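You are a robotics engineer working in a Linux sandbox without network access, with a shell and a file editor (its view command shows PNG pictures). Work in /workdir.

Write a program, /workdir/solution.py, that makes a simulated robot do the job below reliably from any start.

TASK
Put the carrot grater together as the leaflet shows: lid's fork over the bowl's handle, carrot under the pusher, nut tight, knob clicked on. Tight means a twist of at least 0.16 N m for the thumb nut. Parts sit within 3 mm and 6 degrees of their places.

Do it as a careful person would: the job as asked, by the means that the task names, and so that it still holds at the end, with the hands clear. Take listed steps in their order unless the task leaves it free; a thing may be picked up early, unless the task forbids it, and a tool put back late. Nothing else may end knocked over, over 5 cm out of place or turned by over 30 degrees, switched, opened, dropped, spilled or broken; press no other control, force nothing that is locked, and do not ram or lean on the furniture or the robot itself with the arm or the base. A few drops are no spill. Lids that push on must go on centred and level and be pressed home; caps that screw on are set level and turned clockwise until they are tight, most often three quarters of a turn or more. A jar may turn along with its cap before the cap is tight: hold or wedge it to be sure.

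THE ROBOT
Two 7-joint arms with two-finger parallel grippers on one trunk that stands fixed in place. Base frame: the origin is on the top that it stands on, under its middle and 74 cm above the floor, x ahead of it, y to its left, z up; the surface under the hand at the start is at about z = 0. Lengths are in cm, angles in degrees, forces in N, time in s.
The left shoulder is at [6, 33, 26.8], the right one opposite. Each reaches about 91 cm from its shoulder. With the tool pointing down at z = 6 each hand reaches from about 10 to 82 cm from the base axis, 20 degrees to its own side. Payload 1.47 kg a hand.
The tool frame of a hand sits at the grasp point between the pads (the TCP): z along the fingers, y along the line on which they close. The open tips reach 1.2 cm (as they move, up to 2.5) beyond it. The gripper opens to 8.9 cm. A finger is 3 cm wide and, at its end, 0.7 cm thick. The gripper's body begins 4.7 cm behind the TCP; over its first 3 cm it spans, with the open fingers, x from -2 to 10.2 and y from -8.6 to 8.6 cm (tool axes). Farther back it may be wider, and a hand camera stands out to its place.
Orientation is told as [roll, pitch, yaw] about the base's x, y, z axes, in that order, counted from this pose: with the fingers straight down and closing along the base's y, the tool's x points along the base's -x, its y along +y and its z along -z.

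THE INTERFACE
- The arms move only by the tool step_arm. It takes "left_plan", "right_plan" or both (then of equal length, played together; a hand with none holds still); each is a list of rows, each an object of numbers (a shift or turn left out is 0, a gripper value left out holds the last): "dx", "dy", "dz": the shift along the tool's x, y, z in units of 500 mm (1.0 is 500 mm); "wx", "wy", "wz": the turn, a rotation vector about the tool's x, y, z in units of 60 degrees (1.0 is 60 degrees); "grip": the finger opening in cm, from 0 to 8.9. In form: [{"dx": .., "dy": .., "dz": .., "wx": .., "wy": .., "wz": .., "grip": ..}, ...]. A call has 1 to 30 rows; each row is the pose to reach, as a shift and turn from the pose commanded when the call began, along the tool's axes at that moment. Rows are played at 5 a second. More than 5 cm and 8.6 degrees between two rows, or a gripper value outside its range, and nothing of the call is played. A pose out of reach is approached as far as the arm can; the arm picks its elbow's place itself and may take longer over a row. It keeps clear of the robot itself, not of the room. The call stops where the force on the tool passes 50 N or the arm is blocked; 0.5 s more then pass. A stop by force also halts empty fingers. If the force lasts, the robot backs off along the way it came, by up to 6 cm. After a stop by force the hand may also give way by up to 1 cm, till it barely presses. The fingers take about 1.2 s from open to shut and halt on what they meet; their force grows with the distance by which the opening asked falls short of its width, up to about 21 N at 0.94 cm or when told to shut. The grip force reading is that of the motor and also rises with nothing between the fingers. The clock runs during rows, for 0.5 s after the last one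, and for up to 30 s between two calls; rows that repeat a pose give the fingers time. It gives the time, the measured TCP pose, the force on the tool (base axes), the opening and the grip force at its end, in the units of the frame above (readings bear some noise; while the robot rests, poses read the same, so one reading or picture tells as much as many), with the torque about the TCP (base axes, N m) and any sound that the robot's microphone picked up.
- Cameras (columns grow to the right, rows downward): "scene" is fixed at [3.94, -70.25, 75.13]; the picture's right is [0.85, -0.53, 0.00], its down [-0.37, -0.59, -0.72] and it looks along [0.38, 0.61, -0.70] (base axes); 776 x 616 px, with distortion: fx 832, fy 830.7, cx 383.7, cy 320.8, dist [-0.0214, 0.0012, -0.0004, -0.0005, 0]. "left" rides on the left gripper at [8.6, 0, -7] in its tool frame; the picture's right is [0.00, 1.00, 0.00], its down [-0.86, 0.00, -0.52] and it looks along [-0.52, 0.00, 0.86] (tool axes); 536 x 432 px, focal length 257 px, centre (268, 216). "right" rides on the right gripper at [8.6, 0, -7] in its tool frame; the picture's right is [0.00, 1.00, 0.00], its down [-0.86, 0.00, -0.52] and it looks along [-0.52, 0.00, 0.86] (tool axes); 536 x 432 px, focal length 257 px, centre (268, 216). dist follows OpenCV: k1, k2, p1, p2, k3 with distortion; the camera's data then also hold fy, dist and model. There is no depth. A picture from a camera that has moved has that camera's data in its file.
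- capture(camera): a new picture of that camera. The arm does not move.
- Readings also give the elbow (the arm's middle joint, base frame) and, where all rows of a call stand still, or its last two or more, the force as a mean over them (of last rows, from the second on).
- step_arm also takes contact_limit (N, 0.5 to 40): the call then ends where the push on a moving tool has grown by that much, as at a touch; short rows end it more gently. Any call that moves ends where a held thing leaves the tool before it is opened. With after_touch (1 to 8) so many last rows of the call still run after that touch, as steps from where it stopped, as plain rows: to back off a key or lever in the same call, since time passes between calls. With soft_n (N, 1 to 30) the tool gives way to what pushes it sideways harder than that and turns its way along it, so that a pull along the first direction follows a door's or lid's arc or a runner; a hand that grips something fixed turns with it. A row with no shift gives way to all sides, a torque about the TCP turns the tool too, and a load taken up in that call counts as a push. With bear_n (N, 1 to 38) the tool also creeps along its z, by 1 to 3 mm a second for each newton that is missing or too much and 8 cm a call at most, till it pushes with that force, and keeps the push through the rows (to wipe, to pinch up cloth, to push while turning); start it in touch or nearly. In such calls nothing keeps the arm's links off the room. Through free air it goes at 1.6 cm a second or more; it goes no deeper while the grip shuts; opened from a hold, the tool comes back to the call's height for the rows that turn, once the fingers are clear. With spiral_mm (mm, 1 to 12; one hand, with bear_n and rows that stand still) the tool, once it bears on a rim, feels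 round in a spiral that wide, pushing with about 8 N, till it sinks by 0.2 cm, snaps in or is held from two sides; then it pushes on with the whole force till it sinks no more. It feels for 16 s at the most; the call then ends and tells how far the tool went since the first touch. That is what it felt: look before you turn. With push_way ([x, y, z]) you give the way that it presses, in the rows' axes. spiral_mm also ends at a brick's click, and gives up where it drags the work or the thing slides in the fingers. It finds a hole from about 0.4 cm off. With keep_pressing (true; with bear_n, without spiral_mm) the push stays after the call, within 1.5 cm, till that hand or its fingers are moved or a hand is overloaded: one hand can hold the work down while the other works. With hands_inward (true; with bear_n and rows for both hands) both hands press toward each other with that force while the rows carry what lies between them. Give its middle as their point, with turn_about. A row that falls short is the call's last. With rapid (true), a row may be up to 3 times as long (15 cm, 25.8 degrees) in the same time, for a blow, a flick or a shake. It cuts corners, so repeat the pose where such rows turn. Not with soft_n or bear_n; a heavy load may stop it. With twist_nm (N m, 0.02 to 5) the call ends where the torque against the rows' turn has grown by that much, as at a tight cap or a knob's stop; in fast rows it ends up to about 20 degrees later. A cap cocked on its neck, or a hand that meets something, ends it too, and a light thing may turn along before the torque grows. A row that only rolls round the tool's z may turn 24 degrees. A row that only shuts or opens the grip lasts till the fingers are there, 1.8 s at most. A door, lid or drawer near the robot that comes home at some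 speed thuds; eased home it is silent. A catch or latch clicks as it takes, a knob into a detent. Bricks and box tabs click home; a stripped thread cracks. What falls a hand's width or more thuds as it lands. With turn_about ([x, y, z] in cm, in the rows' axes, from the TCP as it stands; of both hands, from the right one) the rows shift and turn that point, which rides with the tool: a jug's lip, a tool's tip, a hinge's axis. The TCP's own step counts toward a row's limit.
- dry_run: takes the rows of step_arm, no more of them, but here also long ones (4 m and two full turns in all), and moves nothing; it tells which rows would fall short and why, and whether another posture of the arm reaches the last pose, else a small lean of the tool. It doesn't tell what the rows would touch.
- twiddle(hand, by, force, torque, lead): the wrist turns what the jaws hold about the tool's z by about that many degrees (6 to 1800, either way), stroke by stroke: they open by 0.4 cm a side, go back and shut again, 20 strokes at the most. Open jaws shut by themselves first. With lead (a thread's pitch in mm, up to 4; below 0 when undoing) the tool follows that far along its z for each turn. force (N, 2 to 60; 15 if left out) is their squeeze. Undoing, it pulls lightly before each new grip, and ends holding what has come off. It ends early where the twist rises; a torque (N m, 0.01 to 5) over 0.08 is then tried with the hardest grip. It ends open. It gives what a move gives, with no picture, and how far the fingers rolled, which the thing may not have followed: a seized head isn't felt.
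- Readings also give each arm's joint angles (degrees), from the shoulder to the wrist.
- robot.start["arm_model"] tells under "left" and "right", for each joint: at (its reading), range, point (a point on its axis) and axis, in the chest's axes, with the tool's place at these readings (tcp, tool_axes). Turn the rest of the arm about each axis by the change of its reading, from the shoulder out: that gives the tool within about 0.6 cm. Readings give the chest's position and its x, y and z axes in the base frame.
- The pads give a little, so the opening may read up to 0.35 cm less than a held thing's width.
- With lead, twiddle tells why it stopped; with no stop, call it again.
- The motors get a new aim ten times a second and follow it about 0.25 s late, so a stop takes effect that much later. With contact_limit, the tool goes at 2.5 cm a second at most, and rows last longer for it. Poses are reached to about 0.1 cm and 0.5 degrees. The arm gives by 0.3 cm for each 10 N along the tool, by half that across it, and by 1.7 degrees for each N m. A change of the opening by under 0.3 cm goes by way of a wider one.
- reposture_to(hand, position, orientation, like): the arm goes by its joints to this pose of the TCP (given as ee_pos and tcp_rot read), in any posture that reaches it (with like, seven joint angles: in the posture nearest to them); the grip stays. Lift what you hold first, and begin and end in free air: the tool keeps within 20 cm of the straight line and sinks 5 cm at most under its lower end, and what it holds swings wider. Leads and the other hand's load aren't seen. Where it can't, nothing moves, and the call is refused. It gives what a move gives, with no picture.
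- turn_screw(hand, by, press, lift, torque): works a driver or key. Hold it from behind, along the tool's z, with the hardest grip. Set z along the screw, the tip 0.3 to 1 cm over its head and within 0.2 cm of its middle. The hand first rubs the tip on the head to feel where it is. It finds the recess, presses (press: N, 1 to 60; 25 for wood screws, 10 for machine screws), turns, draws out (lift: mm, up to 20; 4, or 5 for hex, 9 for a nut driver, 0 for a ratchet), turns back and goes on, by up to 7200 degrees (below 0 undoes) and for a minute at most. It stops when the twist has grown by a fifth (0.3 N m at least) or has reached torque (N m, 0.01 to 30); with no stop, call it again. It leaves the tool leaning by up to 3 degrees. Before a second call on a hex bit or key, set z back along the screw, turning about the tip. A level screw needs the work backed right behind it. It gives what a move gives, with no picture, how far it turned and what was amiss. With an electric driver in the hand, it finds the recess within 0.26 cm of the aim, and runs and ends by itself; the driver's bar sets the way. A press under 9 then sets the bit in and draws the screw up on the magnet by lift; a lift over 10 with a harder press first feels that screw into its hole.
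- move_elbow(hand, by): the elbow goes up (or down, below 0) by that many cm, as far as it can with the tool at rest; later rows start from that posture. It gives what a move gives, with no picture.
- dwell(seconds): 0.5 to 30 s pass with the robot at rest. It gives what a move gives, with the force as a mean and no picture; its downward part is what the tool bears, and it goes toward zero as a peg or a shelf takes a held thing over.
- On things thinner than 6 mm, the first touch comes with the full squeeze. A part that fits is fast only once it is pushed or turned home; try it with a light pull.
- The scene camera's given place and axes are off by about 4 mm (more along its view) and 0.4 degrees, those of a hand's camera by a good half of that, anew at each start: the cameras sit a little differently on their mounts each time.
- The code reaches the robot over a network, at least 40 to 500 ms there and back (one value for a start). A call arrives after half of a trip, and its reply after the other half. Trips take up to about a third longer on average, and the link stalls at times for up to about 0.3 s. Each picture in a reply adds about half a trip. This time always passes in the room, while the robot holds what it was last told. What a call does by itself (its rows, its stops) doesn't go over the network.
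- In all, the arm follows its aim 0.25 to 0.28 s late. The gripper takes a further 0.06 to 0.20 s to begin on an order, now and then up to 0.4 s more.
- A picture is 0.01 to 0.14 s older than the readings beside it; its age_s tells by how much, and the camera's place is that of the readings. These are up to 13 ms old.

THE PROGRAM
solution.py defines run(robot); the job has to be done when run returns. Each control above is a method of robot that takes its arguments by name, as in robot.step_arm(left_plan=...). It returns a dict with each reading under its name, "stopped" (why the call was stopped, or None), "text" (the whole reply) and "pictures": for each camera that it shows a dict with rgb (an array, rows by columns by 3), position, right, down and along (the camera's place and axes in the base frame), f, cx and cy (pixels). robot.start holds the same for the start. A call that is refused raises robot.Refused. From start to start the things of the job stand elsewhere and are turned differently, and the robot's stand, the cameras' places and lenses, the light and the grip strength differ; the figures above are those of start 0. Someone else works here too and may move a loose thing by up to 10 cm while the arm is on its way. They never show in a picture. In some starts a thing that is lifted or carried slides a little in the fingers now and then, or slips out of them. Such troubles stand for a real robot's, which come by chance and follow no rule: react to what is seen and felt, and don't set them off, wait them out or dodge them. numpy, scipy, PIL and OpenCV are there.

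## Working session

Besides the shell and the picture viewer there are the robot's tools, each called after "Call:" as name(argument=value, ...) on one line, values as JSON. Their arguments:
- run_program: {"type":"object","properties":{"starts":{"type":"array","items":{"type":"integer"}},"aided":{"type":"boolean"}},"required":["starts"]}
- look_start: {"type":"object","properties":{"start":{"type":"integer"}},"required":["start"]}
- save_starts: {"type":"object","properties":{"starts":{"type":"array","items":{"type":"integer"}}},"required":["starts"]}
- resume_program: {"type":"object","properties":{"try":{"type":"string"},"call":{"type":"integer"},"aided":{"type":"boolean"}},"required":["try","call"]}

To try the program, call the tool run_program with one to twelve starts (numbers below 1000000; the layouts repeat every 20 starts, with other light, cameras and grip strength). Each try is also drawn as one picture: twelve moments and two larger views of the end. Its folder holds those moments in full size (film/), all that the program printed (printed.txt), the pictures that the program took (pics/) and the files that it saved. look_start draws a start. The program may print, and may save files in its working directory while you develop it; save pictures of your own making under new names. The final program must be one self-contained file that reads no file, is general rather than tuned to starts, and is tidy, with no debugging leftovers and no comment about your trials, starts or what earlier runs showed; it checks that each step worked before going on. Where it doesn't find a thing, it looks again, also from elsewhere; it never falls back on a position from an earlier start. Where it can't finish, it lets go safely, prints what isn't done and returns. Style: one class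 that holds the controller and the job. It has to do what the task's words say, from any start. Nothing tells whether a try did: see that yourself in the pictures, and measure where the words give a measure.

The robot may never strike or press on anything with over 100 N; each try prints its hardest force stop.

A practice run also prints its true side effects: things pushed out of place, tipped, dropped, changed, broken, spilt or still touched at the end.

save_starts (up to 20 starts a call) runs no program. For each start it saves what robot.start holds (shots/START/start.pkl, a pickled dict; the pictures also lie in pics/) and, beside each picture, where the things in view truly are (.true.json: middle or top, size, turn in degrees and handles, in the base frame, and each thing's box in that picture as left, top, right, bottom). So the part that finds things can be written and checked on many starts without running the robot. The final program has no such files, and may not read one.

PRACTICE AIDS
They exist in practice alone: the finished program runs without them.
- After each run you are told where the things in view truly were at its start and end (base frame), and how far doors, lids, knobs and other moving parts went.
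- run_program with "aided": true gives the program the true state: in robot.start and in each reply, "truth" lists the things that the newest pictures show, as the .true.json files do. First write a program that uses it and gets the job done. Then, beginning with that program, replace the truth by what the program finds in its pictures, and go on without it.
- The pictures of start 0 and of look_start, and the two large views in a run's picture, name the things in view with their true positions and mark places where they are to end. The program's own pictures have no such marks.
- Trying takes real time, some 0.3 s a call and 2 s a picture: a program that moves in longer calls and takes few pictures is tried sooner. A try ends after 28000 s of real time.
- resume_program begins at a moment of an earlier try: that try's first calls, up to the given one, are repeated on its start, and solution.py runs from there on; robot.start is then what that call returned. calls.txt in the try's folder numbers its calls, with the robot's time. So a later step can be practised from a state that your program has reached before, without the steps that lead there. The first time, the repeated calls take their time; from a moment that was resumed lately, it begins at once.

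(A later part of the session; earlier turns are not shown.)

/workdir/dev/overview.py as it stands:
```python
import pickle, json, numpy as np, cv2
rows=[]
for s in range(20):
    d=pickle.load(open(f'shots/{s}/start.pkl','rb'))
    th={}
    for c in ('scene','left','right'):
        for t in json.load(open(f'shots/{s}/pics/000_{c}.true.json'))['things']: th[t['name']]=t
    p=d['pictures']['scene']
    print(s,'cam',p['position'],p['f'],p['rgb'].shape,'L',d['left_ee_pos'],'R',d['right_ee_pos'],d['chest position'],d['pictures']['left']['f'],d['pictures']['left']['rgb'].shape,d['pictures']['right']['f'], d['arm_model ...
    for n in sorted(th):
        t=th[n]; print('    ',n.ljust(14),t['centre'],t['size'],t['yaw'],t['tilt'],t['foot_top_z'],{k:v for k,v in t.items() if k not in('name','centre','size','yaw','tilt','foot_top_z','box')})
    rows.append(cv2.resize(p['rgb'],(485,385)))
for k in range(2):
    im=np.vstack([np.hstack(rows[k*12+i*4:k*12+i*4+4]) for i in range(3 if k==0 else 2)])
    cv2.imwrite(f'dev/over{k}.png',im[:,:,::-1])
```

```bash
cd /workdir; sed -i "s/t=th\[n\]; print(.*/t=th[n]; print('    ',n.ljust(14),{k:v for k,v in t.items() if k not in('name','box','size')}) if s>=15 else None/" dev/overview.py; python3 dev/overview.py | tail -75 | tr -d "'"
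```

```text
1 cam [-10.6   90.28 106.99] 832.0 (616, 776, 3) L [37.43, 35.88, 33.96] R [49.52, -4.93, 36.42] [0.0, 0.02, 26.81] 257.3 (432, 536, 3) 257.3 [6.0, 33.0, 0.0]
2 cam [ -6.42 -77.95  66.67] 769.7 (616, 776, 3) L [41.39, 20.72, 30.78] R [38.23, -8.43, 36.4] [-0.0, -0.0, 26.79] 257.3 (432, 536, 3) 257.3 [6.0, 33.0, 0.0]
3 cam [-18.98  48.01  75.35] 783.8 (616, 776, 3) L [36.1, 33.09, 34.59] R [46.21, -2.68, 28.1] [-0.0, 0.0, 26.79] 257.3 (432, 536, 3) 257.3 [6.0, 33.0, 0.0]
4 cam [  5.32  21.88 113.1 ] 832.0 (616, 776, 3) L [46.24, 47.87, 32.61] R [50.48, 3.02, 27.35] [0.02, 0.01, 26.8] 257.3 (432, 536, 3) 257.3 [6.0, 33.0, 0.0]
5 cam [  1.81 -96.52  65.69] 792.6 (616, 776, 3) L [37.66, 10.7, 34.17] R [34.66, -18.25, 33.03] [-0.0, 0.01, 26.79] 257.3 (432, 536, 3) 257.3 [6.0, 33.0, 0.0]
6 cam [-1.35 39.31 91.52] 826.8 (616, 776, 3) L [39.02, 24.93, 32.33] R [45.13, -10.26, 28.37] [-0.0, -0.0, 26.79] 257.3 (432, 536, 3) 257.3 [6.0, 33.0, 0.0]
7 cam [ 5.87 71.64 67.98] 832.0 (616, 776, 3) L [44.69, 12.04, 28.32] R [35.11, -17.3, 32.66] [-0.0, 0.01, 26.78] 257.3 (432, 536, 3) 257.3 [6.0, 33.0, 0.0]
8 cam [ -7.04  -9.62 110.92] 743.1 (616, 776, 3) L [36.93, 38.45, 31.32] R [49.58, -4.56, 35.7] [-0.02, -0.02, 26.82] 257.3 (432, 536, 3) 257.3 [6.0, 33.0, 0.0]
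9 cam [ -6.89  -6.81 104.  ] 790.1 (616, 776, 3) L [38.45, 7.38, 36.59] R [39.55, -24.03, 30.83] [0.01, 0.01, 26.8] 257.3 (432, 536, 3) 257.3 [6.0, 33.0, 0.0]
10 cam [ -5.59 -19.53 105.61] 780.1 (616, 776, 3) L [37.2, 12.17, 32.9] R [38.69, -25.39, 34.16] [-0.0, -0.0, 26.78] 257.3 (432, 536, 3) 257.3 [6.0, 33.0, 0.0]
11 cam [  6.44 -78.38  79.15] 730.0 (616, 776, 3) L [36.21, 28.81, 32.51] R [45.69, -7.45, 27.26] [-0.0, 0.0, 26.82] 257.3 (432, 536, 3) 257.3 [6.0, 33.0, 0.0]
12 cam [  -4.07 -100.34   98.28] 832.0 (616, 776, 3) L [42.21, 18.91, 29.83] R [38.07, -9.16, 30.68] [-0.02, -0.02, 26.81] 257.3 (432, 536, 3) 257.3 [6.0, 33.0, 0.0]
13 cam [-10.    22.05  87.72] 726.1 (616, 776, 3) L [35.18, 17.22, 32.84] R [41.91, -19.62, 27.25] [0.02, -0.0, 26.8] 257.3 (432, 536, 3) 257.3 [6.0, 33.0, 0.0]
14 cam [ -2.18 -14.81 105.4 ] 570.9 (616, 776, 3) L [34.22, 31.2, 36.23] R [46.29, -0.15, 36.26] [-0.01, 0.02, 26.82] 257.3 (432, 536, 3) 257.3 [6.0, 33.0, 0.0]
15 cam [-19.21   1.64 140.31] 832.0 (616, 776, 3) L [45.61, 47.33, 34.61] R [46.23, -1.81, 26.41] [-0.02, -0.0, 26.8] 257.3 (432, 536, 3) 257.3 [6.0, 33.0, 0.0]
     carrot piece   {centre: [22.7, -4.5, 2.9], yaw: -166.0, tilt: 0, foot_top_z: [1.0, 4.8]}
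     crank arm      {centre: [22.9, -27.7, 2.3], yaw: -80.0, tilt: 0, foot_top_z: [1.0, 3.6]}
     crank knob     {centre: [19.7, -18.1, 1.5], yaw: -171.0, tilt: 0, foot_top_z: [0.0, 3.0]}
     door lever     {centre: [77.2, 76.1, 28.1], handles: [[69.4, 79.2, 28.2]], moves: turns, axis: [-1.0, 0.0, 0.0], pivot: [75.2, 72.2, 28.0], now: -0.0, shut_open: [0.0, 40.0]}
     drive spindle  {centre: [52.2, 27.5, 8.7], yaw: 177.0, tilt: 0, foot_top_z: [1.0, 16.4]}
     food pusher    {centre: [49.5, 17.6, 3.2], yaw: -175.0, tilt: 0, foot_top_z: [1.0, 5.4]}
     grater board   {centre: [37.2, -2.0, 1.9], yaw: -90.0, tilt: 0, foot_top_z: [0.0, 3.8]}
     grater bowl    {centre: [39.2, -3.4, 4.3], yaw: -90.0, tilt: 0, foot_top_z: [1.0, 7.6]}
     grater lid     {centre: [35.5, 21.0, 3.7], yaw: -99.0, tilt: 0, foot_top_z: [1.0, 6.4]}
     grating disc   {centre: [43.8, -28.1, 1.8], yaw: -3.0, tilt: 0, foot_top_z: [1.0, 2.5]}
     leaflet        {centre: [65.0, -3.4, 13.3], yaw: -90.0, tilt: 0, foot_top_z: [0.0, 26.5]}
     thumb nut      {centre: [27.8, 3.7, 1.7], yaw: 92.0, tilt: 0, foot_top_z: [1.0, 2.4]}
16 cam [-10.48  44.02  96.78] 832.0 (616, 776, 3) L [39.79, 23.66, 28.43] R [38.19, -8.65, 34.45] [0.01, -0.0, 26.81] 257.3 (432, 536, 3) 257.3 [6.0, 33.0, 0.0]
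     carrot piece   {centre: [20.2, -31.3, 2.9], yaw: 115.0, tilt: 0, foot_top_z: [1.0, 4.8]}
     crank arm      {centre: [36.7, -39.8, 1.3], yaw: -108.0, tilt: 0, foot_top_z: [0.0, 2.6]}
     crank knob     {centre: [24.1, -36.3, 1.5], yaw: -77.0, tilt: 0, foot_top_z: [0.0, 3.0]}
     drive spindle  {centre: [35.7, 41.5, 1.3], yaw: -140.0, tilt: 98, foot_top_z: [-1.8, 4.3]}
     food pusher    {centre: [53.0, 24.9, 2.2], yaw: -80.0, tilt: 0, foot_top_z: [0.0, 4.4]}
     grater board   {centre: [32.2, -2.0, 1.9], yaw: -90.0, tilt: 0, foot_top_z: [0.0, 3.8]}
     grater bowl    {centre: [34.2, -3.4, 4.3], yaw: -90.0, tilt: 0, foot_top_z: [1.0, 7.6]}
     grater lid     {centre: [30.1, 16.3, 3.7], yaw: 3.0, tilt: 0, foot_top_z: [1.0, 6.4]}
     grating disc   {centre: [40.8, -21.7, 1.8], yaw: 89.0, tilt: 0, foot_top_z: [1.0, 2.5]}
     leaflet        {centre: [59.2, -2.0, 13.3], yaw: -90.0, tilt: 0, foot_top_z: [0.0, 26.5]}
     thumb nut      {centre: [26.4, -29.7, 1.7], yaw: -67.0, tilt: 0, foot_top_z: [1.0, 2.4]}
17 cam [  2.27 -84.    55.38] 780.0 (616, 776, 3) L [44.11, 33.11, 28.91] R [52.72, -8.47, 35.04] [-0.0, 0.0, 26.8] 257.3 (432, 536, 3) 257.3 [6.0, 33.0, 0.0]
     carrot piece   {centre: [25.2, -8.5, 2.9], yaw: -48.0, tilt: 0, foot_top_z: [1.0, 4.8]}
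     crank arm      {centre: [22.7, 1.6, 2.3], yaw: 24.0, tilt: 0, foot_top_z: [1.0, 3.6]}
     crank knob     {centre: [14.8, -18.8, 1.5], yaw: -49.0, tilt: 0, foot_top_z: [0.0, 3.0]}
     drive spindle  {centre: [54.9, 23.7, 7.7], yaw: -32.0, tilt: 0, foot_top_z: [0.0, 15.4]}
     food pusher    {centre: [46.7, 21.7, 3.2], yaw: -122.0, tilt: 0, foot_top_z: [1.0, 5.4]}
     grater board   {centre: [37.2, -2.0, 1.9], yaw: -90.0, tilt: 0, foot_top_z: [0.0, 3.8]}
     grater bowl    {centre: [39.2, -3.4, 4.3], yaw: -90.0, tilt: 0, foot_top_z: [1.0, 7.6]}
     grater lid     {centre: [28.7, 25.8, 3.7], yaw: 33.0, tilt: 0, foot_top_z: [1.0, 6.4]}
     grating disc   {centre: [38.9, -36.8, 1.4], yaw: 8.0, tilt: 5, foot_top_z: [-0.1, 2.9]}
     leaflet        {centre: [64.2, -2.0, 13.3], yaw: -90.0, tilt: 0, foot_top_z: [0.0, 26.5]}
     thumb nut      {centre: [28.1, -32.1, 1.7], yaw: 163.0, tilt: 0, foot_top_z: [1.0, 2.4]}
18 cam [-47.5   90.49  82.35] 832.0 (616, 776, 3) L [41.61, 41.72, 30.95] R [46.19, -2.94, 26.67] [0.01, 0.0, 26.79] 257.3 (432, 536, 3) 257.3 [6.0, 33.0, 0.0]
     carrot piece   {centre: [51.2, 1.7, 2.9], yaw: 118.0, tilt: 0, foot_top_z: [1.0, 4.8]}
     crank arm      {centre: [14.8, -7.0, 1.3], yaw: 149.0, tilt: 0, foot_top_z: [0.0, 2.6]}
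     crank knob     {centre: [19.6, 1.9, 1.5], yaw: 93.0, tilt: 0, foot_top_z: [0.0, 3.0]}
     drive spindle  {centre: [47.9, 15.2, 8.7], yaw: -135.0, tilt: 0, foot_top_z: [1.0, 16.4]}
     food pusher    {centre: [48.2, 38.0, 1.7], yaw: -4.0, tilt: 82, foot_top_z: [-1.2, 4.6]}
     grater board   {centre: [37.2, 3.0, 1.9], yaw: -90.0, tilt: 0, foot_top_z: [0.0, 3.8]}
     grater bowl    {centre: [39.2, 1.6, 4.3], yaw: -90.0, tilt: 0, foot_top_z: [1.0, 7.6]}
     grater lid     {centre: [35.0, 22.1, 3.7], yaw: -89.0, tilt: 0, foot_top_z: [1.0, 6.4]}
     grating disc   {centre: [31.1, -31.1, 1.4], yaw: -85.0, tilt: 6, foot_top_z: [-0.1, 2.9]}
     leaflet        {centre: [64.2, 3.0, 13.3], yaw: -90.0, tilt: 0, foot_top_z: [0.0, 26.5]}
     thumb nut      {centre: [12.0, -19.1, 0.7], yaw: 63.0, tilt: 0, foot_top_z: [0.0, 1.4]}
19 cam [ 4.83 40.92 94.94] 786.1 (616, 776, 3) L [44.72, 29.22, 27.05] R [44.46, -12.81, 26.41] [0.01, 0.01, 26.79] 257.3 (432, 536, 3) 257.3 [6.0, 33.0, 0.0]
     carrot piece   {centre: [21.6, -35.4, 2.9], yaw: 20.0, tilt: 0, foot_top_z: [1.0, 4.8]}
     crank arm      {centre: [27.4, -12.8, 2.3], yaw: -93.0, tilt: 0, foot_top_z: [1.0, 3.6]}
     crank knob     {centre: [19.5, -17.0, 1.5], yaw: -88.0, tilt: 0, foot_top_z: [0.0, 3.0]}
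     drive spindle  {centre: [64.7, 24.0, 1.3], yaw: 48.0, tilt: 98, foot_top_z: [-1.8, 4.3]}
     food pusher    {centre: [45.8, 27.9, 1.7], yaw: -143.0, tilt: 82, foot_top_z: [-0.8, 4.2]}
     grater board   {centre: [37.2, -7.0, 1.9], yaw: -90.0, tilt: 0, foot_top_z: [0.0, 3.8]}
     grater bowl    {centre: [39.2, -8.4, 4.3], yaw: -90.0, tilt: 0, foot_top_z: [1.0, 7.6]}
     grater lid     {centre: [35.8, 12.2, 3.7], yaw: -91.0, tilt: 0, foot_top_z: [1.0, 6.4]}
     grating disc   {centre: [38.9, -38.7, 1.7], yaw: 104.0, tilt: 8, foot_top_z: [-0.2, 3.5]}
     leaflet        {centre: [64.3, -1.6, 13.3], yaw: -90.0, tilt: 0, foot_top_z: [0.0, 26.5]}
     thumb nut      {centre: [23.1, -10.9, 1.7], yaw: 87.0, tilt: 0, foot_top_z: [1.0, 2.4]}
```

View /workdir/dev/over0.png

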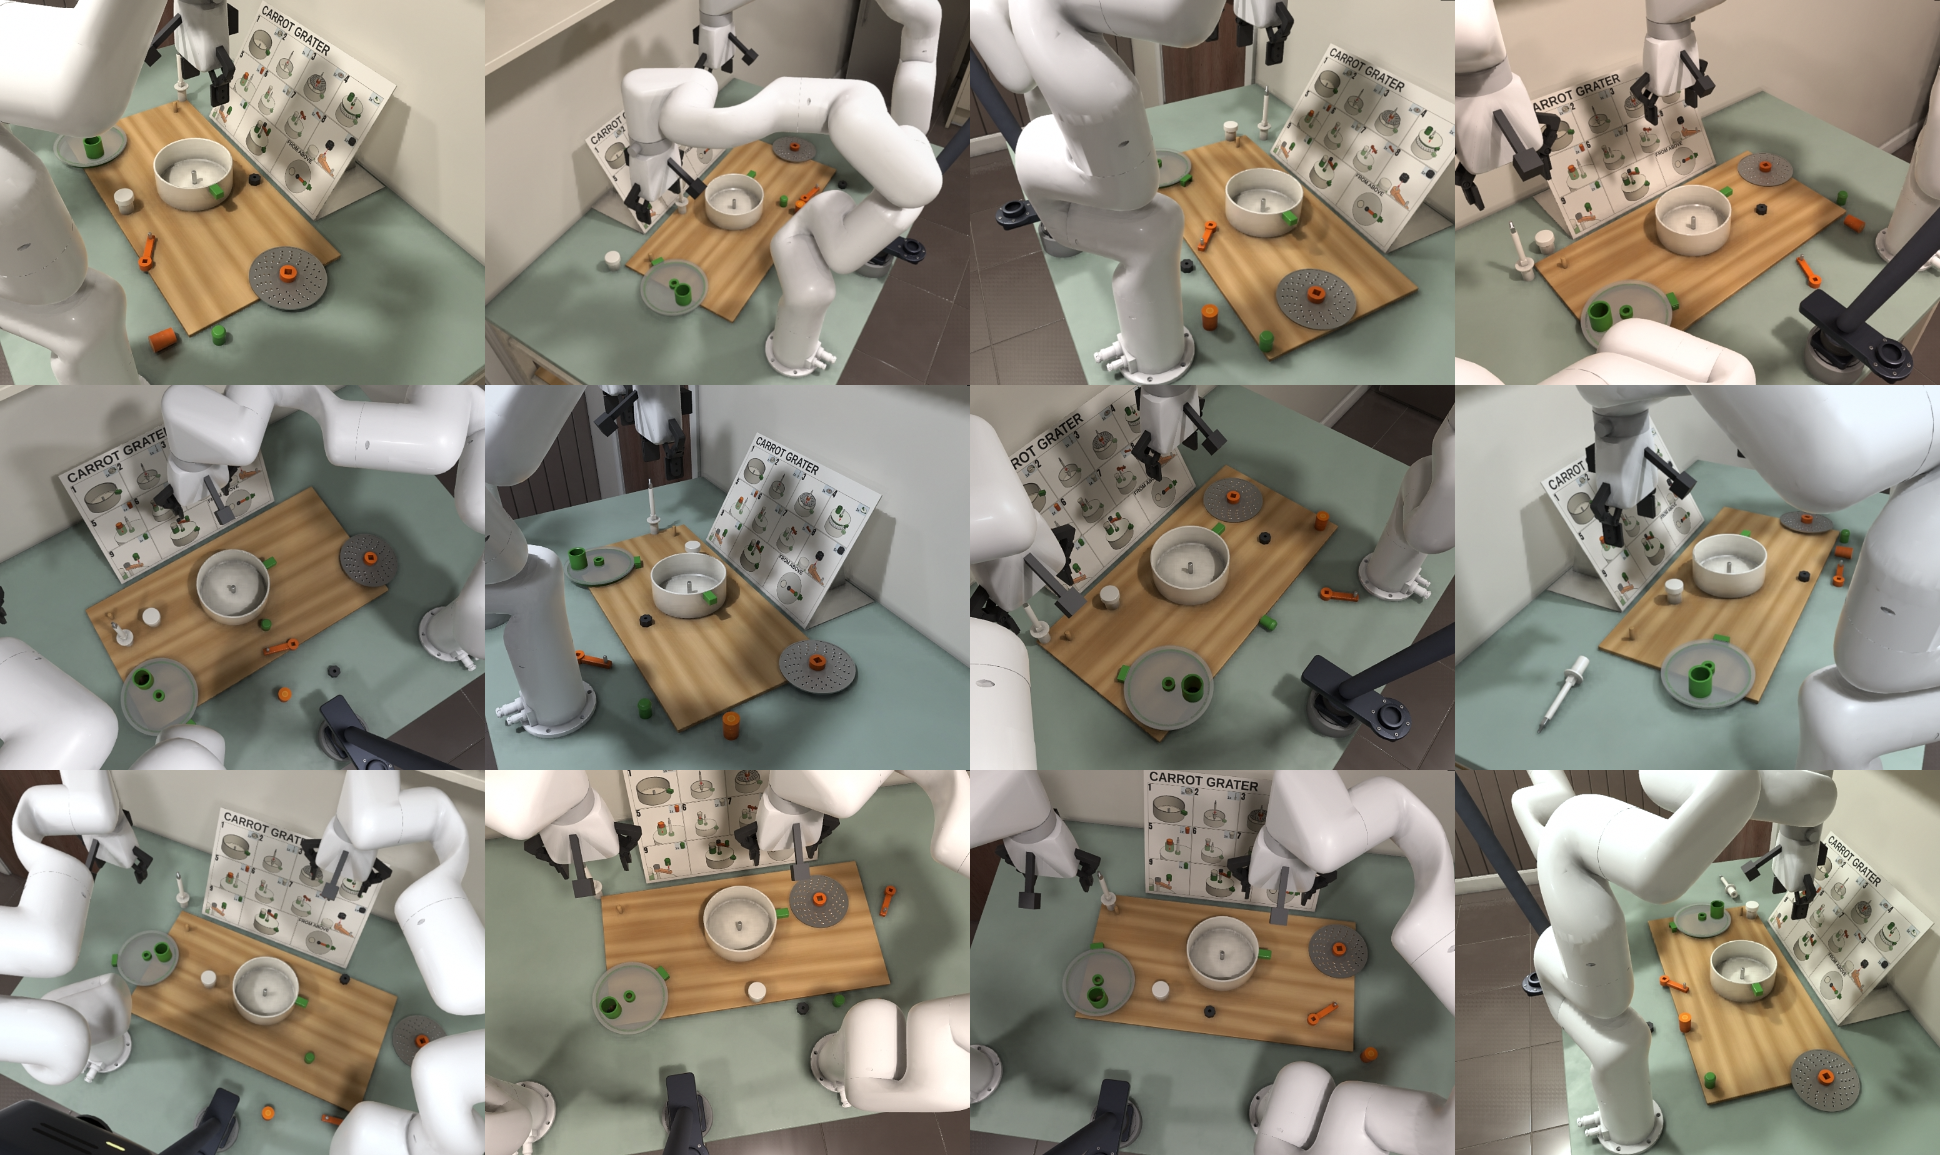

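View /workdir/dev/over1.png

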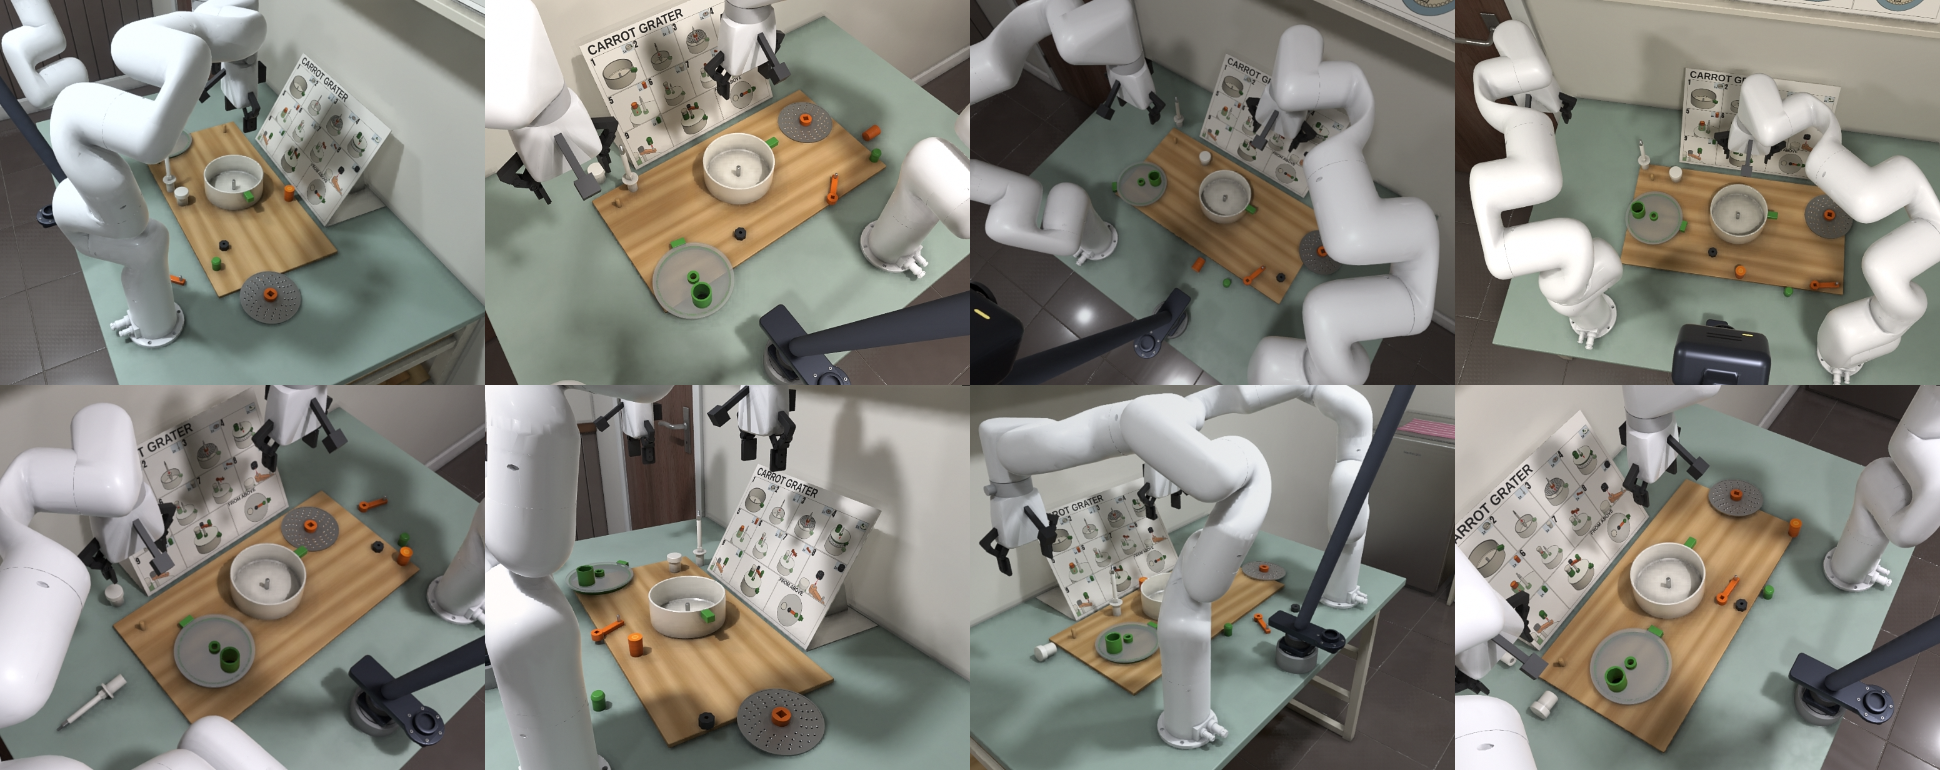

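```bash
cd /workdir; cat > dev/base.py <<'E'
import numpy as np, cv2, pickle, json
from scipy.spatial.transform import Rotation as Rot
R0 = np.diag([-1., 1., -1.])
def rpy(r): return Rot.from_euler('xyz', r, degrees=True).as_matrix() @ R0
class B:
    def __init__(s, robot):
        s.r = robot; s.last = robot.start; s.n = 0
    def pose(s, h): return np.array(s.last[h + '_ee_pos']), rpy(s.last[h + '_tcp_rot'])
    def note(s, out, tag=''):
        if 'left_ee_pos' in out: s.last = out
        return out
    def go(s, h, p, R=None, grip=None, step=4.5, astep=8., hold=0, **kw):
        p0, Ra = s.pose(h)
        R = Ra if R is None else R
        d = Ra.T @ (np.array(p, float) - p0); w = Rot.from_matrix(Ra.T @ R).as_rotvec(degrees=True)
        n = max(1, int(np.ceil(max(np.linalg.norm(d) / step, np.linalg.norm(w) / astep))))
        if n + hold > 30:
            f = 25 / n
            s.go(h, p0 + Ra @ d * f, Ra @ Rot.from_rotvec(w * f, degrees=True).as_matrix(), grip, step, astep, 0, **kw)
            return s.go(h, p, R, grip, step, astep, hold, **kw)
        rows = []
        for i in list(range(1, n + 1)) + [n] * hold:
            f = i / n
            row = dict(zip(('dx', 'dy', 'dz', 'wx', 'wy', 'wz'), map(float, np.r_[d * f / 50, w * f / 60])))
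            if grip is not None: row['grip'] = grip
            rows.append(row)
        out = s.note(s.r.step_arm(**{h + '_plan': rows}, **kw))
        print('go', h, np.round(p, 2), '->', out[h + '_ee_pos'], out[h + '_tcp_rot'], 'F', out[h + '_wrist_force'], 'T', out[h + '_torque'], 'g', out[h + '_grip_width'], out['stopped'], 't', out['time'], list(out['pictures']))
        return out
    def grip(s, h, g):
        out = s.note(s.r.step_arm(**{h + '_plan': [{'grip': g}]}))
        print('grip', h, g, out[h + '_grip_width'], out[h + '_gripper_force'], 'F', out[h + '_wrist_force'], 't', out['time'])
        return out
    def shot(s, cam, name):
        out = s.r.capture(camera=cam)
        p = dict(out['pictures'][cam]); p['truth'] = out.get('truth')
        p['read'] = {k: v for k, v in s.last.items() if k not in ('pictures', 'text', 'truth', 'arm_model')}
        pickle.dump(p, open(name + '.pkl', 'wb'))
        cv2.imwrite(name + '.png', p['rgb'][:, :, ::-1])
        return out
def cam_pose(eye, at, up=None):
    """tool pose such that the hand camera is at eye looking at 'at'; picture's down along 'up' hint"""
    a = np.array(at, float) - eye; a /= np.linalg.norm(a)
    dn = np.array(up, float); dn = dn - a * (dn @ a); dn /= np.linalg.norm(dn)
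    rt = np.cross(dn, a)
    C = np.array([[0, 1, 0], [-.8556, 0, -.5176], [-.5176, 0, .8556]]).T
    R = np.c_[rt, dn, a] @ C.T
    u, _, v = np.linalg.svd(R); R = u @ v
    return np.array(eye) - R @ np.array([8.6, 0, -7]), R
E
cat dev/base.py > solution.py; cat >> solution.py <<'E'
def run(robot):
    b = B(robot)
    out = b.go('right', [30, -15, 30], rpy([0, 0, 0]))
    print(out['text']); print(out.keys())
    print(json.dumps(out.get('truth'))[:1500])
    out = b.shot('right', 'a0'); print(out['text']); print(out.keys())
    n = np.array([-.87, 0, .5])
    for i, (y, u) in enumerate([(-10, 0), (-10, 1), (3, 1), (3, 0), (15, 0), (15, 1)]):
        at = np.array([58.3, y, 7.]) + u * np.array([6, 0, 10.5])
        p, R = cam_pose(at + n * 19, at, [0, 0, 1])
        p2, R2 = p, R
        b.go('right', p, R)
        b.shot('right', f'leaf{i}')
    b.go('right', [35, -25, 30], rpy([0, 0, 0]))
E
```

```text
(no output)
```

Call:
run_program(starts=[0], aided=true)

```text
start 0: the program ran to its end; ended at 13 s after 15 calls; force stops 0; side effects: none; picture: runs/003_start0/film.png
truly, at the start (base frame, cm): drive spindle middle [52.2, 33.5, 8.7], turned 103.0 degrees; grating disc middle [41.7, -26.9, 1.8], turned -39.0 degrees; grater lid middle [25.4, 27.6, 3.7], turned 84.0 degrees; carrot piece middle [17.2, -26.6, 1.3], turned 88.0 degrees; food pusher middle [24.1, 3.8, 3.2], turned -155.0 degrees; crank arm middle [22.9, -9.0, 2.3], turned 55.0 degrees; thumb nut middle [50.5, -2.7, 1.7], turned 158.0 degrees; crank knob middle [25.2, -30.8, 1.5], turned 59.0 degrees; grater bowl middle [39.2, 1.6, 4.3], turned -90.0 degrees; grater board middle [37.2, 3.0, 1.9], turned -90.0 degrees; leaflet middle [64.2, 3.0, 13.3], turned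 -90.0 degrees
truly, at the end (base frame, cm): drive spindle middle [52.2, 33.5, 8.7], turned 103.0 degrees; grating disc middle [41.7, -26.9, 1.8], turned -39.0 degrees; grater lid middle [25.4, 27.6, 3.7], turned 84.0 degrees; carrot piece middle [17.2, -26.6, 1.3], turned 88.0 degrees; food pusher middle [24.1, 3.8, 3.2], turned -155.0 degrees; crank arm middle [22.9, -9.0, 2.3], turned 55.0 degrees; thumb nut middle [50.5, -2.7, 1.7], turned 158.0 degrees; crank knob middle [25.2, -30.8, 1.5], turned 59.0 degrees; grater bowl middle [39.2, 1.6, 4.3], turned -90.0 degrees; grater board middle [37.2, 3.0, 1.9], turned -90.0 degrees
 of", 'chest position', 'chest axes', 'truth', 'pictures'])
[{"name": "drive spindle", "centre": [52.2, 33.5, 8.7], "size": [3.6, 3.6, 15.4], "yaw": 103.0, "tilt": 0, "foot_top_z": [1.0, 16.4]}, {"name": "grating disc", "centre": [41.7, -26.9, 1.8], "size": [13.9, 13.9, 1.5], "yaw": -39.0, "tilt": 0, "foot_top_z": [1.0, 2.5]}, {"name": "grater lid", "centre": [25.4, 27.6, 3.7], "size": [17.8, 16.4, 5.4], "yaw": 84.0, "tilt": 0, "foot_top_z": [1.0, 6.4]}, {"name": "carrot piece", "centre": [17.2, -26.6, 1.3], "size": [2.8, 2.8, 3.8], "yaw": 88.0, "tilt": 88, "foot_top_z": [-0.4, 3.0]}, {"name": "food pusher", "centre": [24.1, 3.8, 3.2], "size": [3.8, 3.8, 4.4], "yaw": -155.0, "tilt": 0, "foot_top_z": [1.0, 5.4]}, {"name": "crank arm", "centre": [22.9, -9.0, 2.3], "size": [7.9, 2.4, 2.6], "yaw": 55.0, "tilt": 0, "foot_top_z": [1.0, 3.6]}, {"name": "thumb nut", "centre": [50.5, -2.7, 1.7], "size": [2.6, 2.6, 1.4], "yaw": 158.0, "tilt": 0, "foot_top_z": [1.0, 2.4]}, {"name": "crank knob", "centre": [25.2, -30.8, 1.5], "size": [2.4, 2.4, 3.0], "yaw": 59.0, "tilt": 0, "foot_top_z": [0.0, 3.0]}, {"name": "grater bowl", "centre": [39.2, 1.6, 4.3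], "size": [18.8, 16.1, 6.6], "yaw": -90.0, "tilt": 0, "foot_top_z": [1.0, 7.6]}, {"name": "grater board", "centre": [37.2, 3.0, 1.9], "size": [62.0, 32.0, 3.8], "yaw": -90.0, "tilt": 0, "foot_top_z": [0.0, 3.8]}, {"name": "leaflet", "centre": [64.2, 3.0, 13.3], "size": [42.0, 19.3, 26.5], "yaw": -90.0, "tilt": 0, "foot_top_z": [0.0, 26.5]}]
taken
dict_keys(['stopped', 'text', 'taken', 'truth', 'pictures'])
go right [ 52.68 -10.    14.54] -> [52.87, -10.06, 14.14] [-0.2, -28.5, 0.0] F [-1.0, 1.0, 0.6] T [-0.02, 0.03, -0.05] g 8.9 None t 3.7 []
go right [ 58.68 -10.    25.04] -> [58.69, -10.08, 25.1] [0.0, -29.1, 0.2] F [-0.7, 0.4, 0.0] T [0.01, 0.02, -0.03] g 8.9 None t 5.0 []
go right [58.68  3.   25.04] -> [58.64, 2.8, 25.04] [0.0, -29.1, -0.1] F [-0.3, -0.5, 0.5] T [0.01, -0.01, 0.0] g 8.9 None t 6.3 []
go right [52.68  3.   14.54] -> [52.9, 2.86, 14.59] [0.2, -29.3, -0.1] F [0.2, 0.2, 0.2] T [0.04, -0.01, 0.0] g 8.9 None t 7.7 []
go right [52.68 15.   14.54] -> [52.48, 15.27, 14.54] [-0.4, -28.7, 0.1] F [-0.3, 0.8, 0.1] T [-0.02, 0.01, -0.01] g 8.9 None t 9.0 []
go right [58.68 15.   25.04] -> [58.63, 15.15, 25.06] [0.1, -28.5, -0.2] F [0.9, -0.4, 0.4] T [0.01, -0.03, 0.03] g 8.9 None t 10.3 []
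go right [ 35 -25  30] -> [34.93, -24.94, 29.77] [0.4, -0.6, 0.4] F [-0.1, -0.5, 0.5] T [0.04, 0.02, 0.0] g 8.9 None t 13.3 []
```

```bash
cd /workdir; ls runs/003_start0 runs/003_start0/*/; cat runs/003_start0/calls.txt | head; head -30 runs/003_start0/printed.txt | cut -c1-600; python3 -c "
import cv2,numpy as np
d='runs/003_start0/'
L=[cv2.resize(cv2.imread(d+f'leaf{i}.png')[::-1,::-1],None,fx=1.8,fy=1.8,interpolation=cv2.INTER_CUBIC) for i in range(6)]
cv2.imwrite('dev/t1.png',np.hstack([L[5],L[1]]))
cv2.imwrite('dev/t2.png',np.hstack([L[4],L[0]]))
"
```

```text
runs/003_start0:
a0.pkl
a0.png
calls.txt
film
film.png
leaf0.pkl
leaf0.png
leaf1.pkl
leaf1.png
leaf2.pkl
leaf2.png
leaf3.pkl
leaf3.png
leaf4.pkl
leaf4.png
leaf5.pkl
leaf5.png
pics
printed.txt
solution.py

runs/003_start0/film/:
00_0s.png
01_0s.png
02_5s.png
03_5s.png
04_5s.png
05_5s.png
06_10s.png
07_10s.png
08_10s.png
09_10s.png
10_13s.png
11_13s.png

runs/003_start0/pics/:
000_left.json
000_left.png
000_right.json
000_right.png
000_scene.json
000_scene.png
002_right.json
002_right.png
004_right.json
004_right.png
007_right.json
007_right.png
009_right.json
009_right.png
011_right.json
011_right.png
013_right.json
013_right.png
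016_right.json
016_right.png
1 1.6 s step_arm
2 1.7 s capture
3 3.7 s step_arm
4 3.8 s capture
5 5.0 s step_arm
6 5.1 s capture
7 6.3 s step_arm
8 6.4 s capture
9 7.7 s step_arm
10 7.8 s capture
go right [ 30 -15  30] -> [29.82, -14.93, 30.13] [0.1, -0.1, 0.0] F [-0.4, 0.7, -0.3] T [0.0, 0.02, 0.01] g 8.9 None t 1.6 []
time: 1.6
left_ee_pos: [40.67, 43.61, 31.67]
left_tcp_rot: [0.0, 0.0, 0.0]
left_wrist_force: [-0.6, -0.1, 0.1]
left_torque: [0.01, 0.0, 0.02]
left_grip_width: 8.9
left_gripper_force: 0.0
left_joint angles: [-41.3, -24.3, 19.7, 124.5, 8.1, 78.7, 155.2]
left_elbow: [1.41, 26.51, 55.68]
right_ee_pos: [29.82, -14.93, 30.13]
right_tcp_rot: [0.1, -0.1, 0.0]
right_wrist_force: [-0.4, 0.7, -0.3]
right_torque: [0.0, 0.02, 0.01]
right_grip_width: 8.9
right_gripper_force: 0.1
right_joint angles: [35.9, -35.7, 1.0, 136.6, 0.6, 79.0, -143.5]
right_elbow: [-4.46, -40.43, 53.99]
right joints allow a turn about the tool's z of: [350.0, -120.0]
chest position: [-0.0, -0.0, 26.8]
chest axes: [[1.0, -0.0001, 0.0], [0.0001, 1.0, 0.0], [0.0, 0.0, 1.0]]
dict_keys(['stopped', 'text', 'time', 'left_ee_pos', 'left_tcp_rot', 'left_wrist_force', 'left_torque', 'left_grip_width', 'left_gripper_force', 'left_joint angles', 'left_elbow', 'right_ee_pos', 'right_tcp_rot', 'right_wrist_force', 'right_torque', 'right_grip_width', 'right_gripper_force', 'right_joint angles', 'right_elbow', "right joints allow a turn about the tool's z of", 'chest position', 'chest axes', 'truth', 'pictures'])
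[{"name": "drive spindle", "centre": [52.2, 33.5, 8.7], "size": [3.6, 3.6, 15.4], "yaw": 103.0, "tilt": 0, "foot_top_z": [1.0, 16.4]}, {"name": "grating disc", "centre": [41.7, -26.9, 1.8], "size": [13.9, 13.9, 1.5], "yaw": -39.0, "tilt": 0, "foot_top_z": [1.0, 2.5]}, {"name": "grater lid", "centre": [25.4, 27.6, 3.7], "size": [17.8, 16.4, 5.4], "yaw": 84.0, "tilt": 0, "foot_top_z": [1.0, 6.4]}, {"name": "carrot piece", "centre": [17.2, -26.6, 1.3], "size": [2.8, 2.8, 3.8], "yaw": 88.0, "tilt": 88, "foot_top_z": [-0.4, 3.0]}, {"name": "food pusher", "centre": [24.1, 3.8, 3.2], "size": [3.8, 3.
taken
dict_keys(['stopped', 'text', 'taken', 'truth', 'pictures'])
go right [ 52.68 -10.    14.54] -> [52.87, -10.06, 14.14] [-0.2, -28.5, 0.0] F [-1.0, 1.0, 0.6] T [-0.02, 0.03, -0.05] g 8.9 None t 3.7 []
go right [ 58.68 -10.    25.04] -> [58.69, -10.08, 25.1] [0.0, -29.1, 0.2] F [-0.7, 0.4, 0.0] T [0.01, 0.02, -0.03] g 8.9 None t 5.0 []
go right [58.68  3.   25.04] -> [58.64, 2.8, 25.04] [0.0, -29.1, -0.1] F [-0.3, -0.5, 0.5] T [0.01, -0.01, 0.0] g 8.9 None t 6.3 []
go right [52.68  3.   14.54] -> [52.9, 2.86, 14.59] [0.2, -29.3, -0.1] F [0.2, 0.2, 0.2] T [0.04, -0.01, 0.0] g 8.9 None t 7.7 []
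go right [52.68 15.   14.54] -> [52.48, 15.27, 14.54] [-0.4, -28.7, 0.1] F [-0.3, 0.8, 0.1] T [-0.02, 0.01, -0.01] g 8.9 None t 9.0 []
```

View /workdir/dev/t1.png

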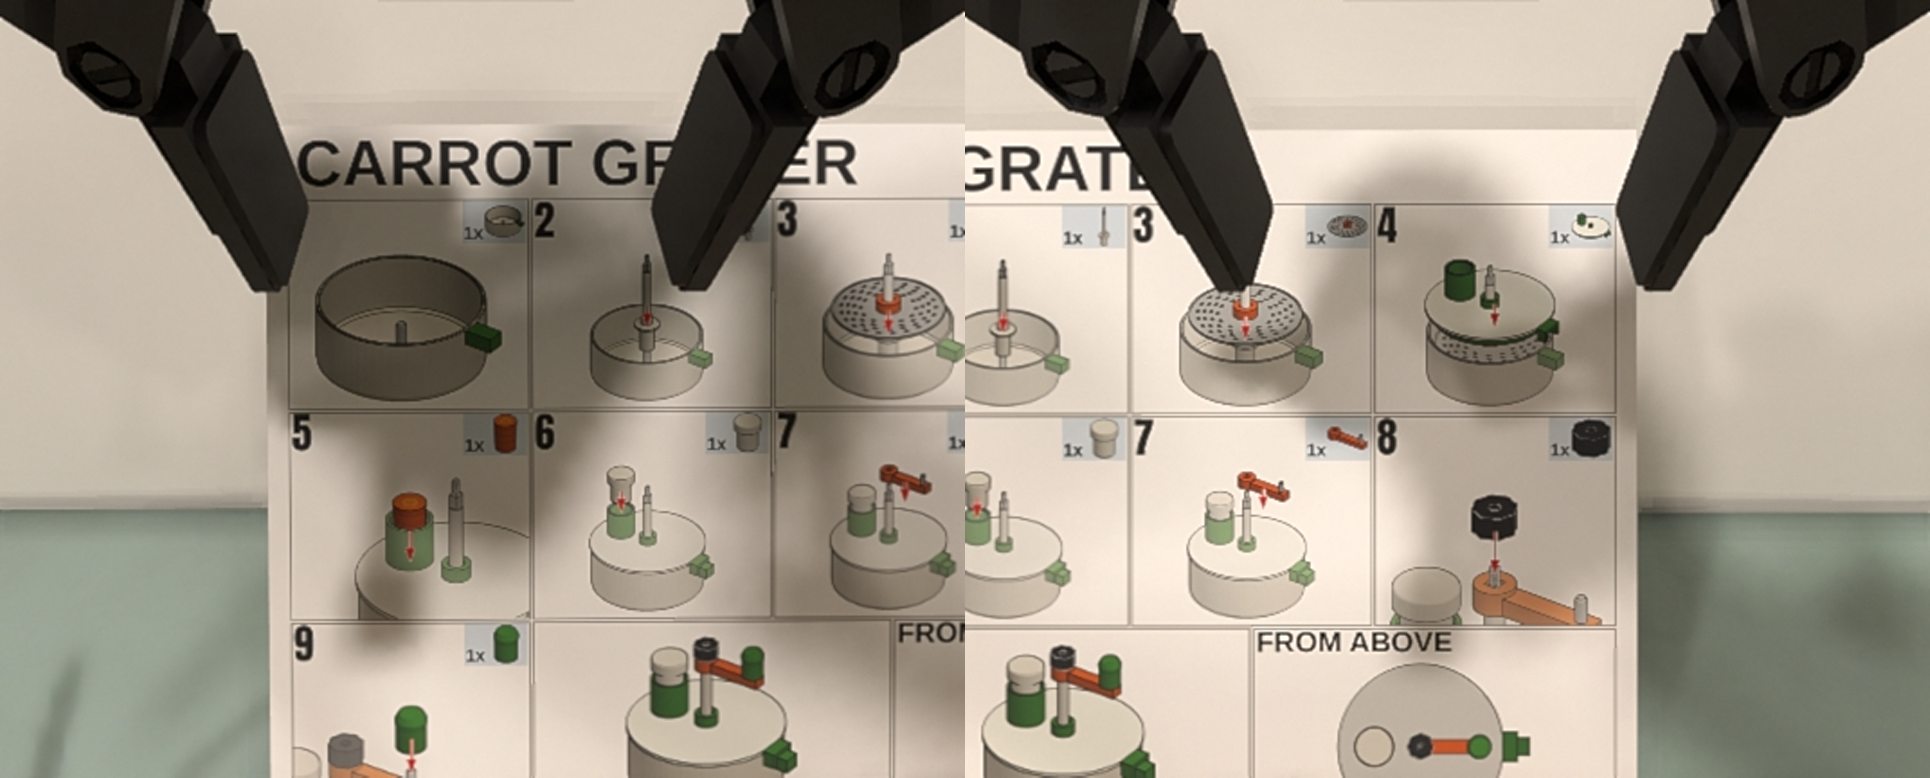

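View /workdir/dev/t2.png

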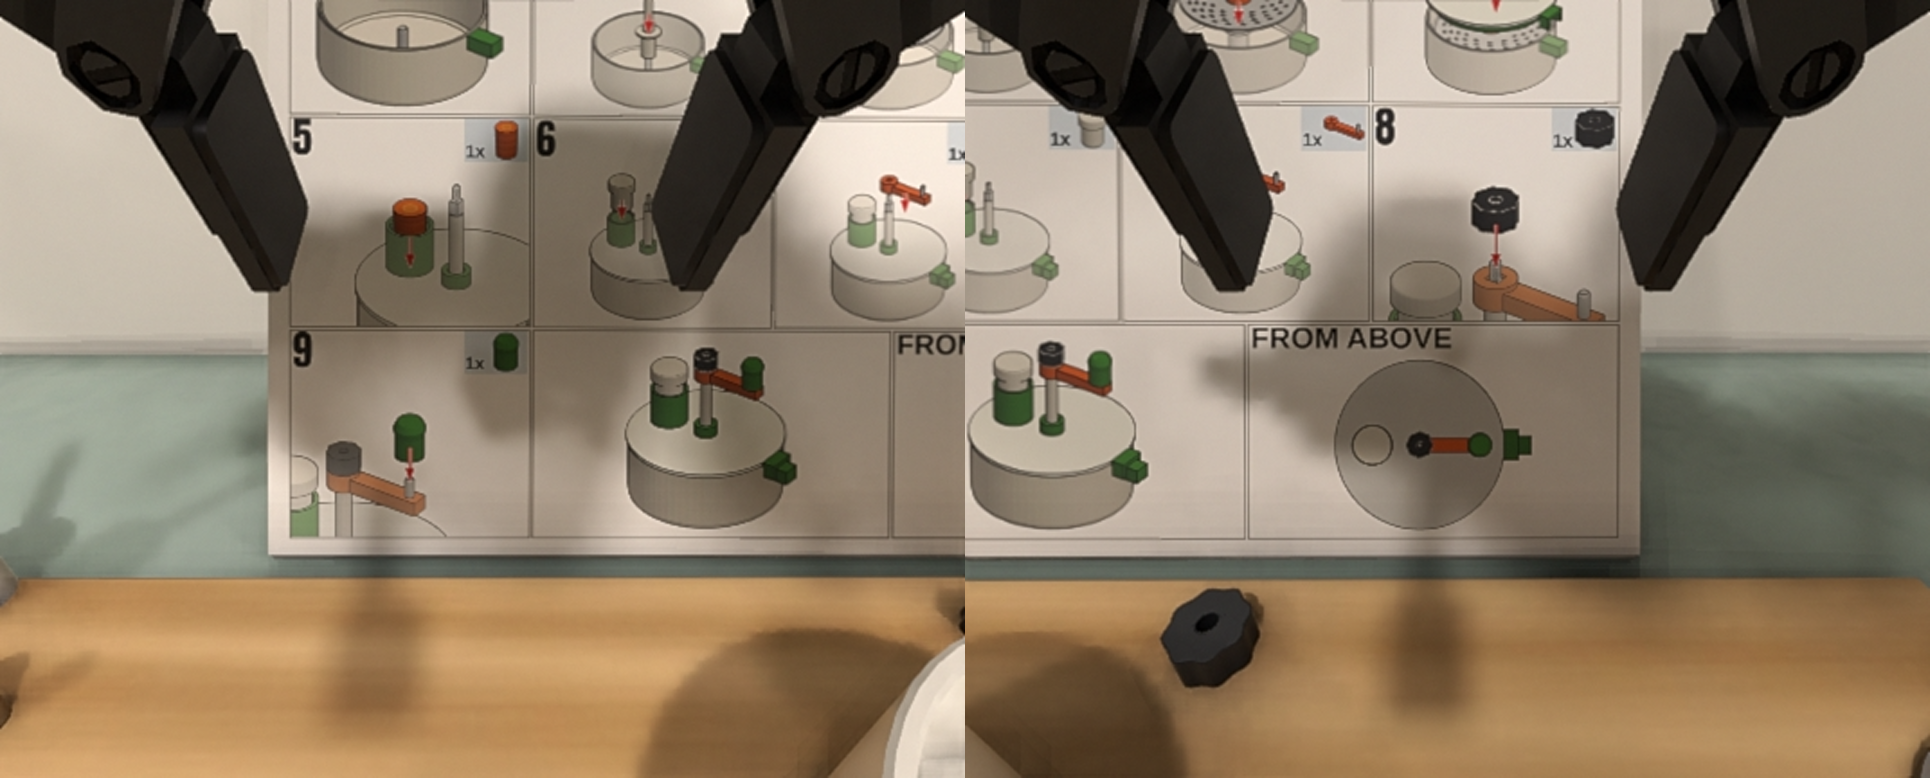

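```bash
cd /workdir; cat dev/base.py > solution.py; cat >> solution.py <<'E'
def run(robot):
    b = B(robot)
    T = {t['name']: t for t in robot.start['truth']}
    def view(h, name, at, az, el, dist):
        at = np.array(at, float)
        hd = np.array([np.cos(np.radians(az)), np.sin(np.radians(az)), 0])
        eye = at - hd * dist * np.cos(np.radians(el)) + np.array([0, 0, dist * np.sin(np.radians(el))])
        p, R = cam_pose(eye, at, hd * np.sin(np.radians(el)) + np.array([0, 0, np.cos(np.radians(el))]))
        p0, Ra = b.pose(h)
        b.go(h, [p0[0], p0[1], max(p0[2], 24)])
        b.go(h, [p[0], p[1], max(p[2], 24)], R)
        b.go(h, p, R, hold=4)
        b.shot(h, name)
    view('right', 'bowl90', [39.2, 3, 5], 0, 90, 22)
    view('right', 'bowl50', [39.2, 3, 5], 60, 45, 22)
    view('right', 'disc90', [41.7, -26.9, 2], 0, 90, 17)
    view('right', 'disc40', [41.7, -26.9, 2], 0, 35, 16)
    view('right', 'arm90', [22.9, -9, 2], 0, 90, 14)
    view('right', 'arm40', [22.9, -9, 2], 0, 50, 16)
    view('right', 'knob40', [25.2, -30.8, 1.5], 0, 55, 16)
    b.go('right', [35, -30, 25], rpy([0, 0, 0]))
    view('left', 'lid90', [25.4, 27.6, 3], 0, 90, 22)
    view('left', 'lid40', [25.4, 27.6, 3], 0, 55, 22)
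    view('left', 'push40', [24.1, 3.8, 3], -50, 45, 18)
    view('left', 'spin40', [52.2, 33.5, 8.7], 0, 30, 22)
    view('left', 'spin60', [52.2, 33.5, 14], 0, 60, 18)
E
```

```text
(no output)
```

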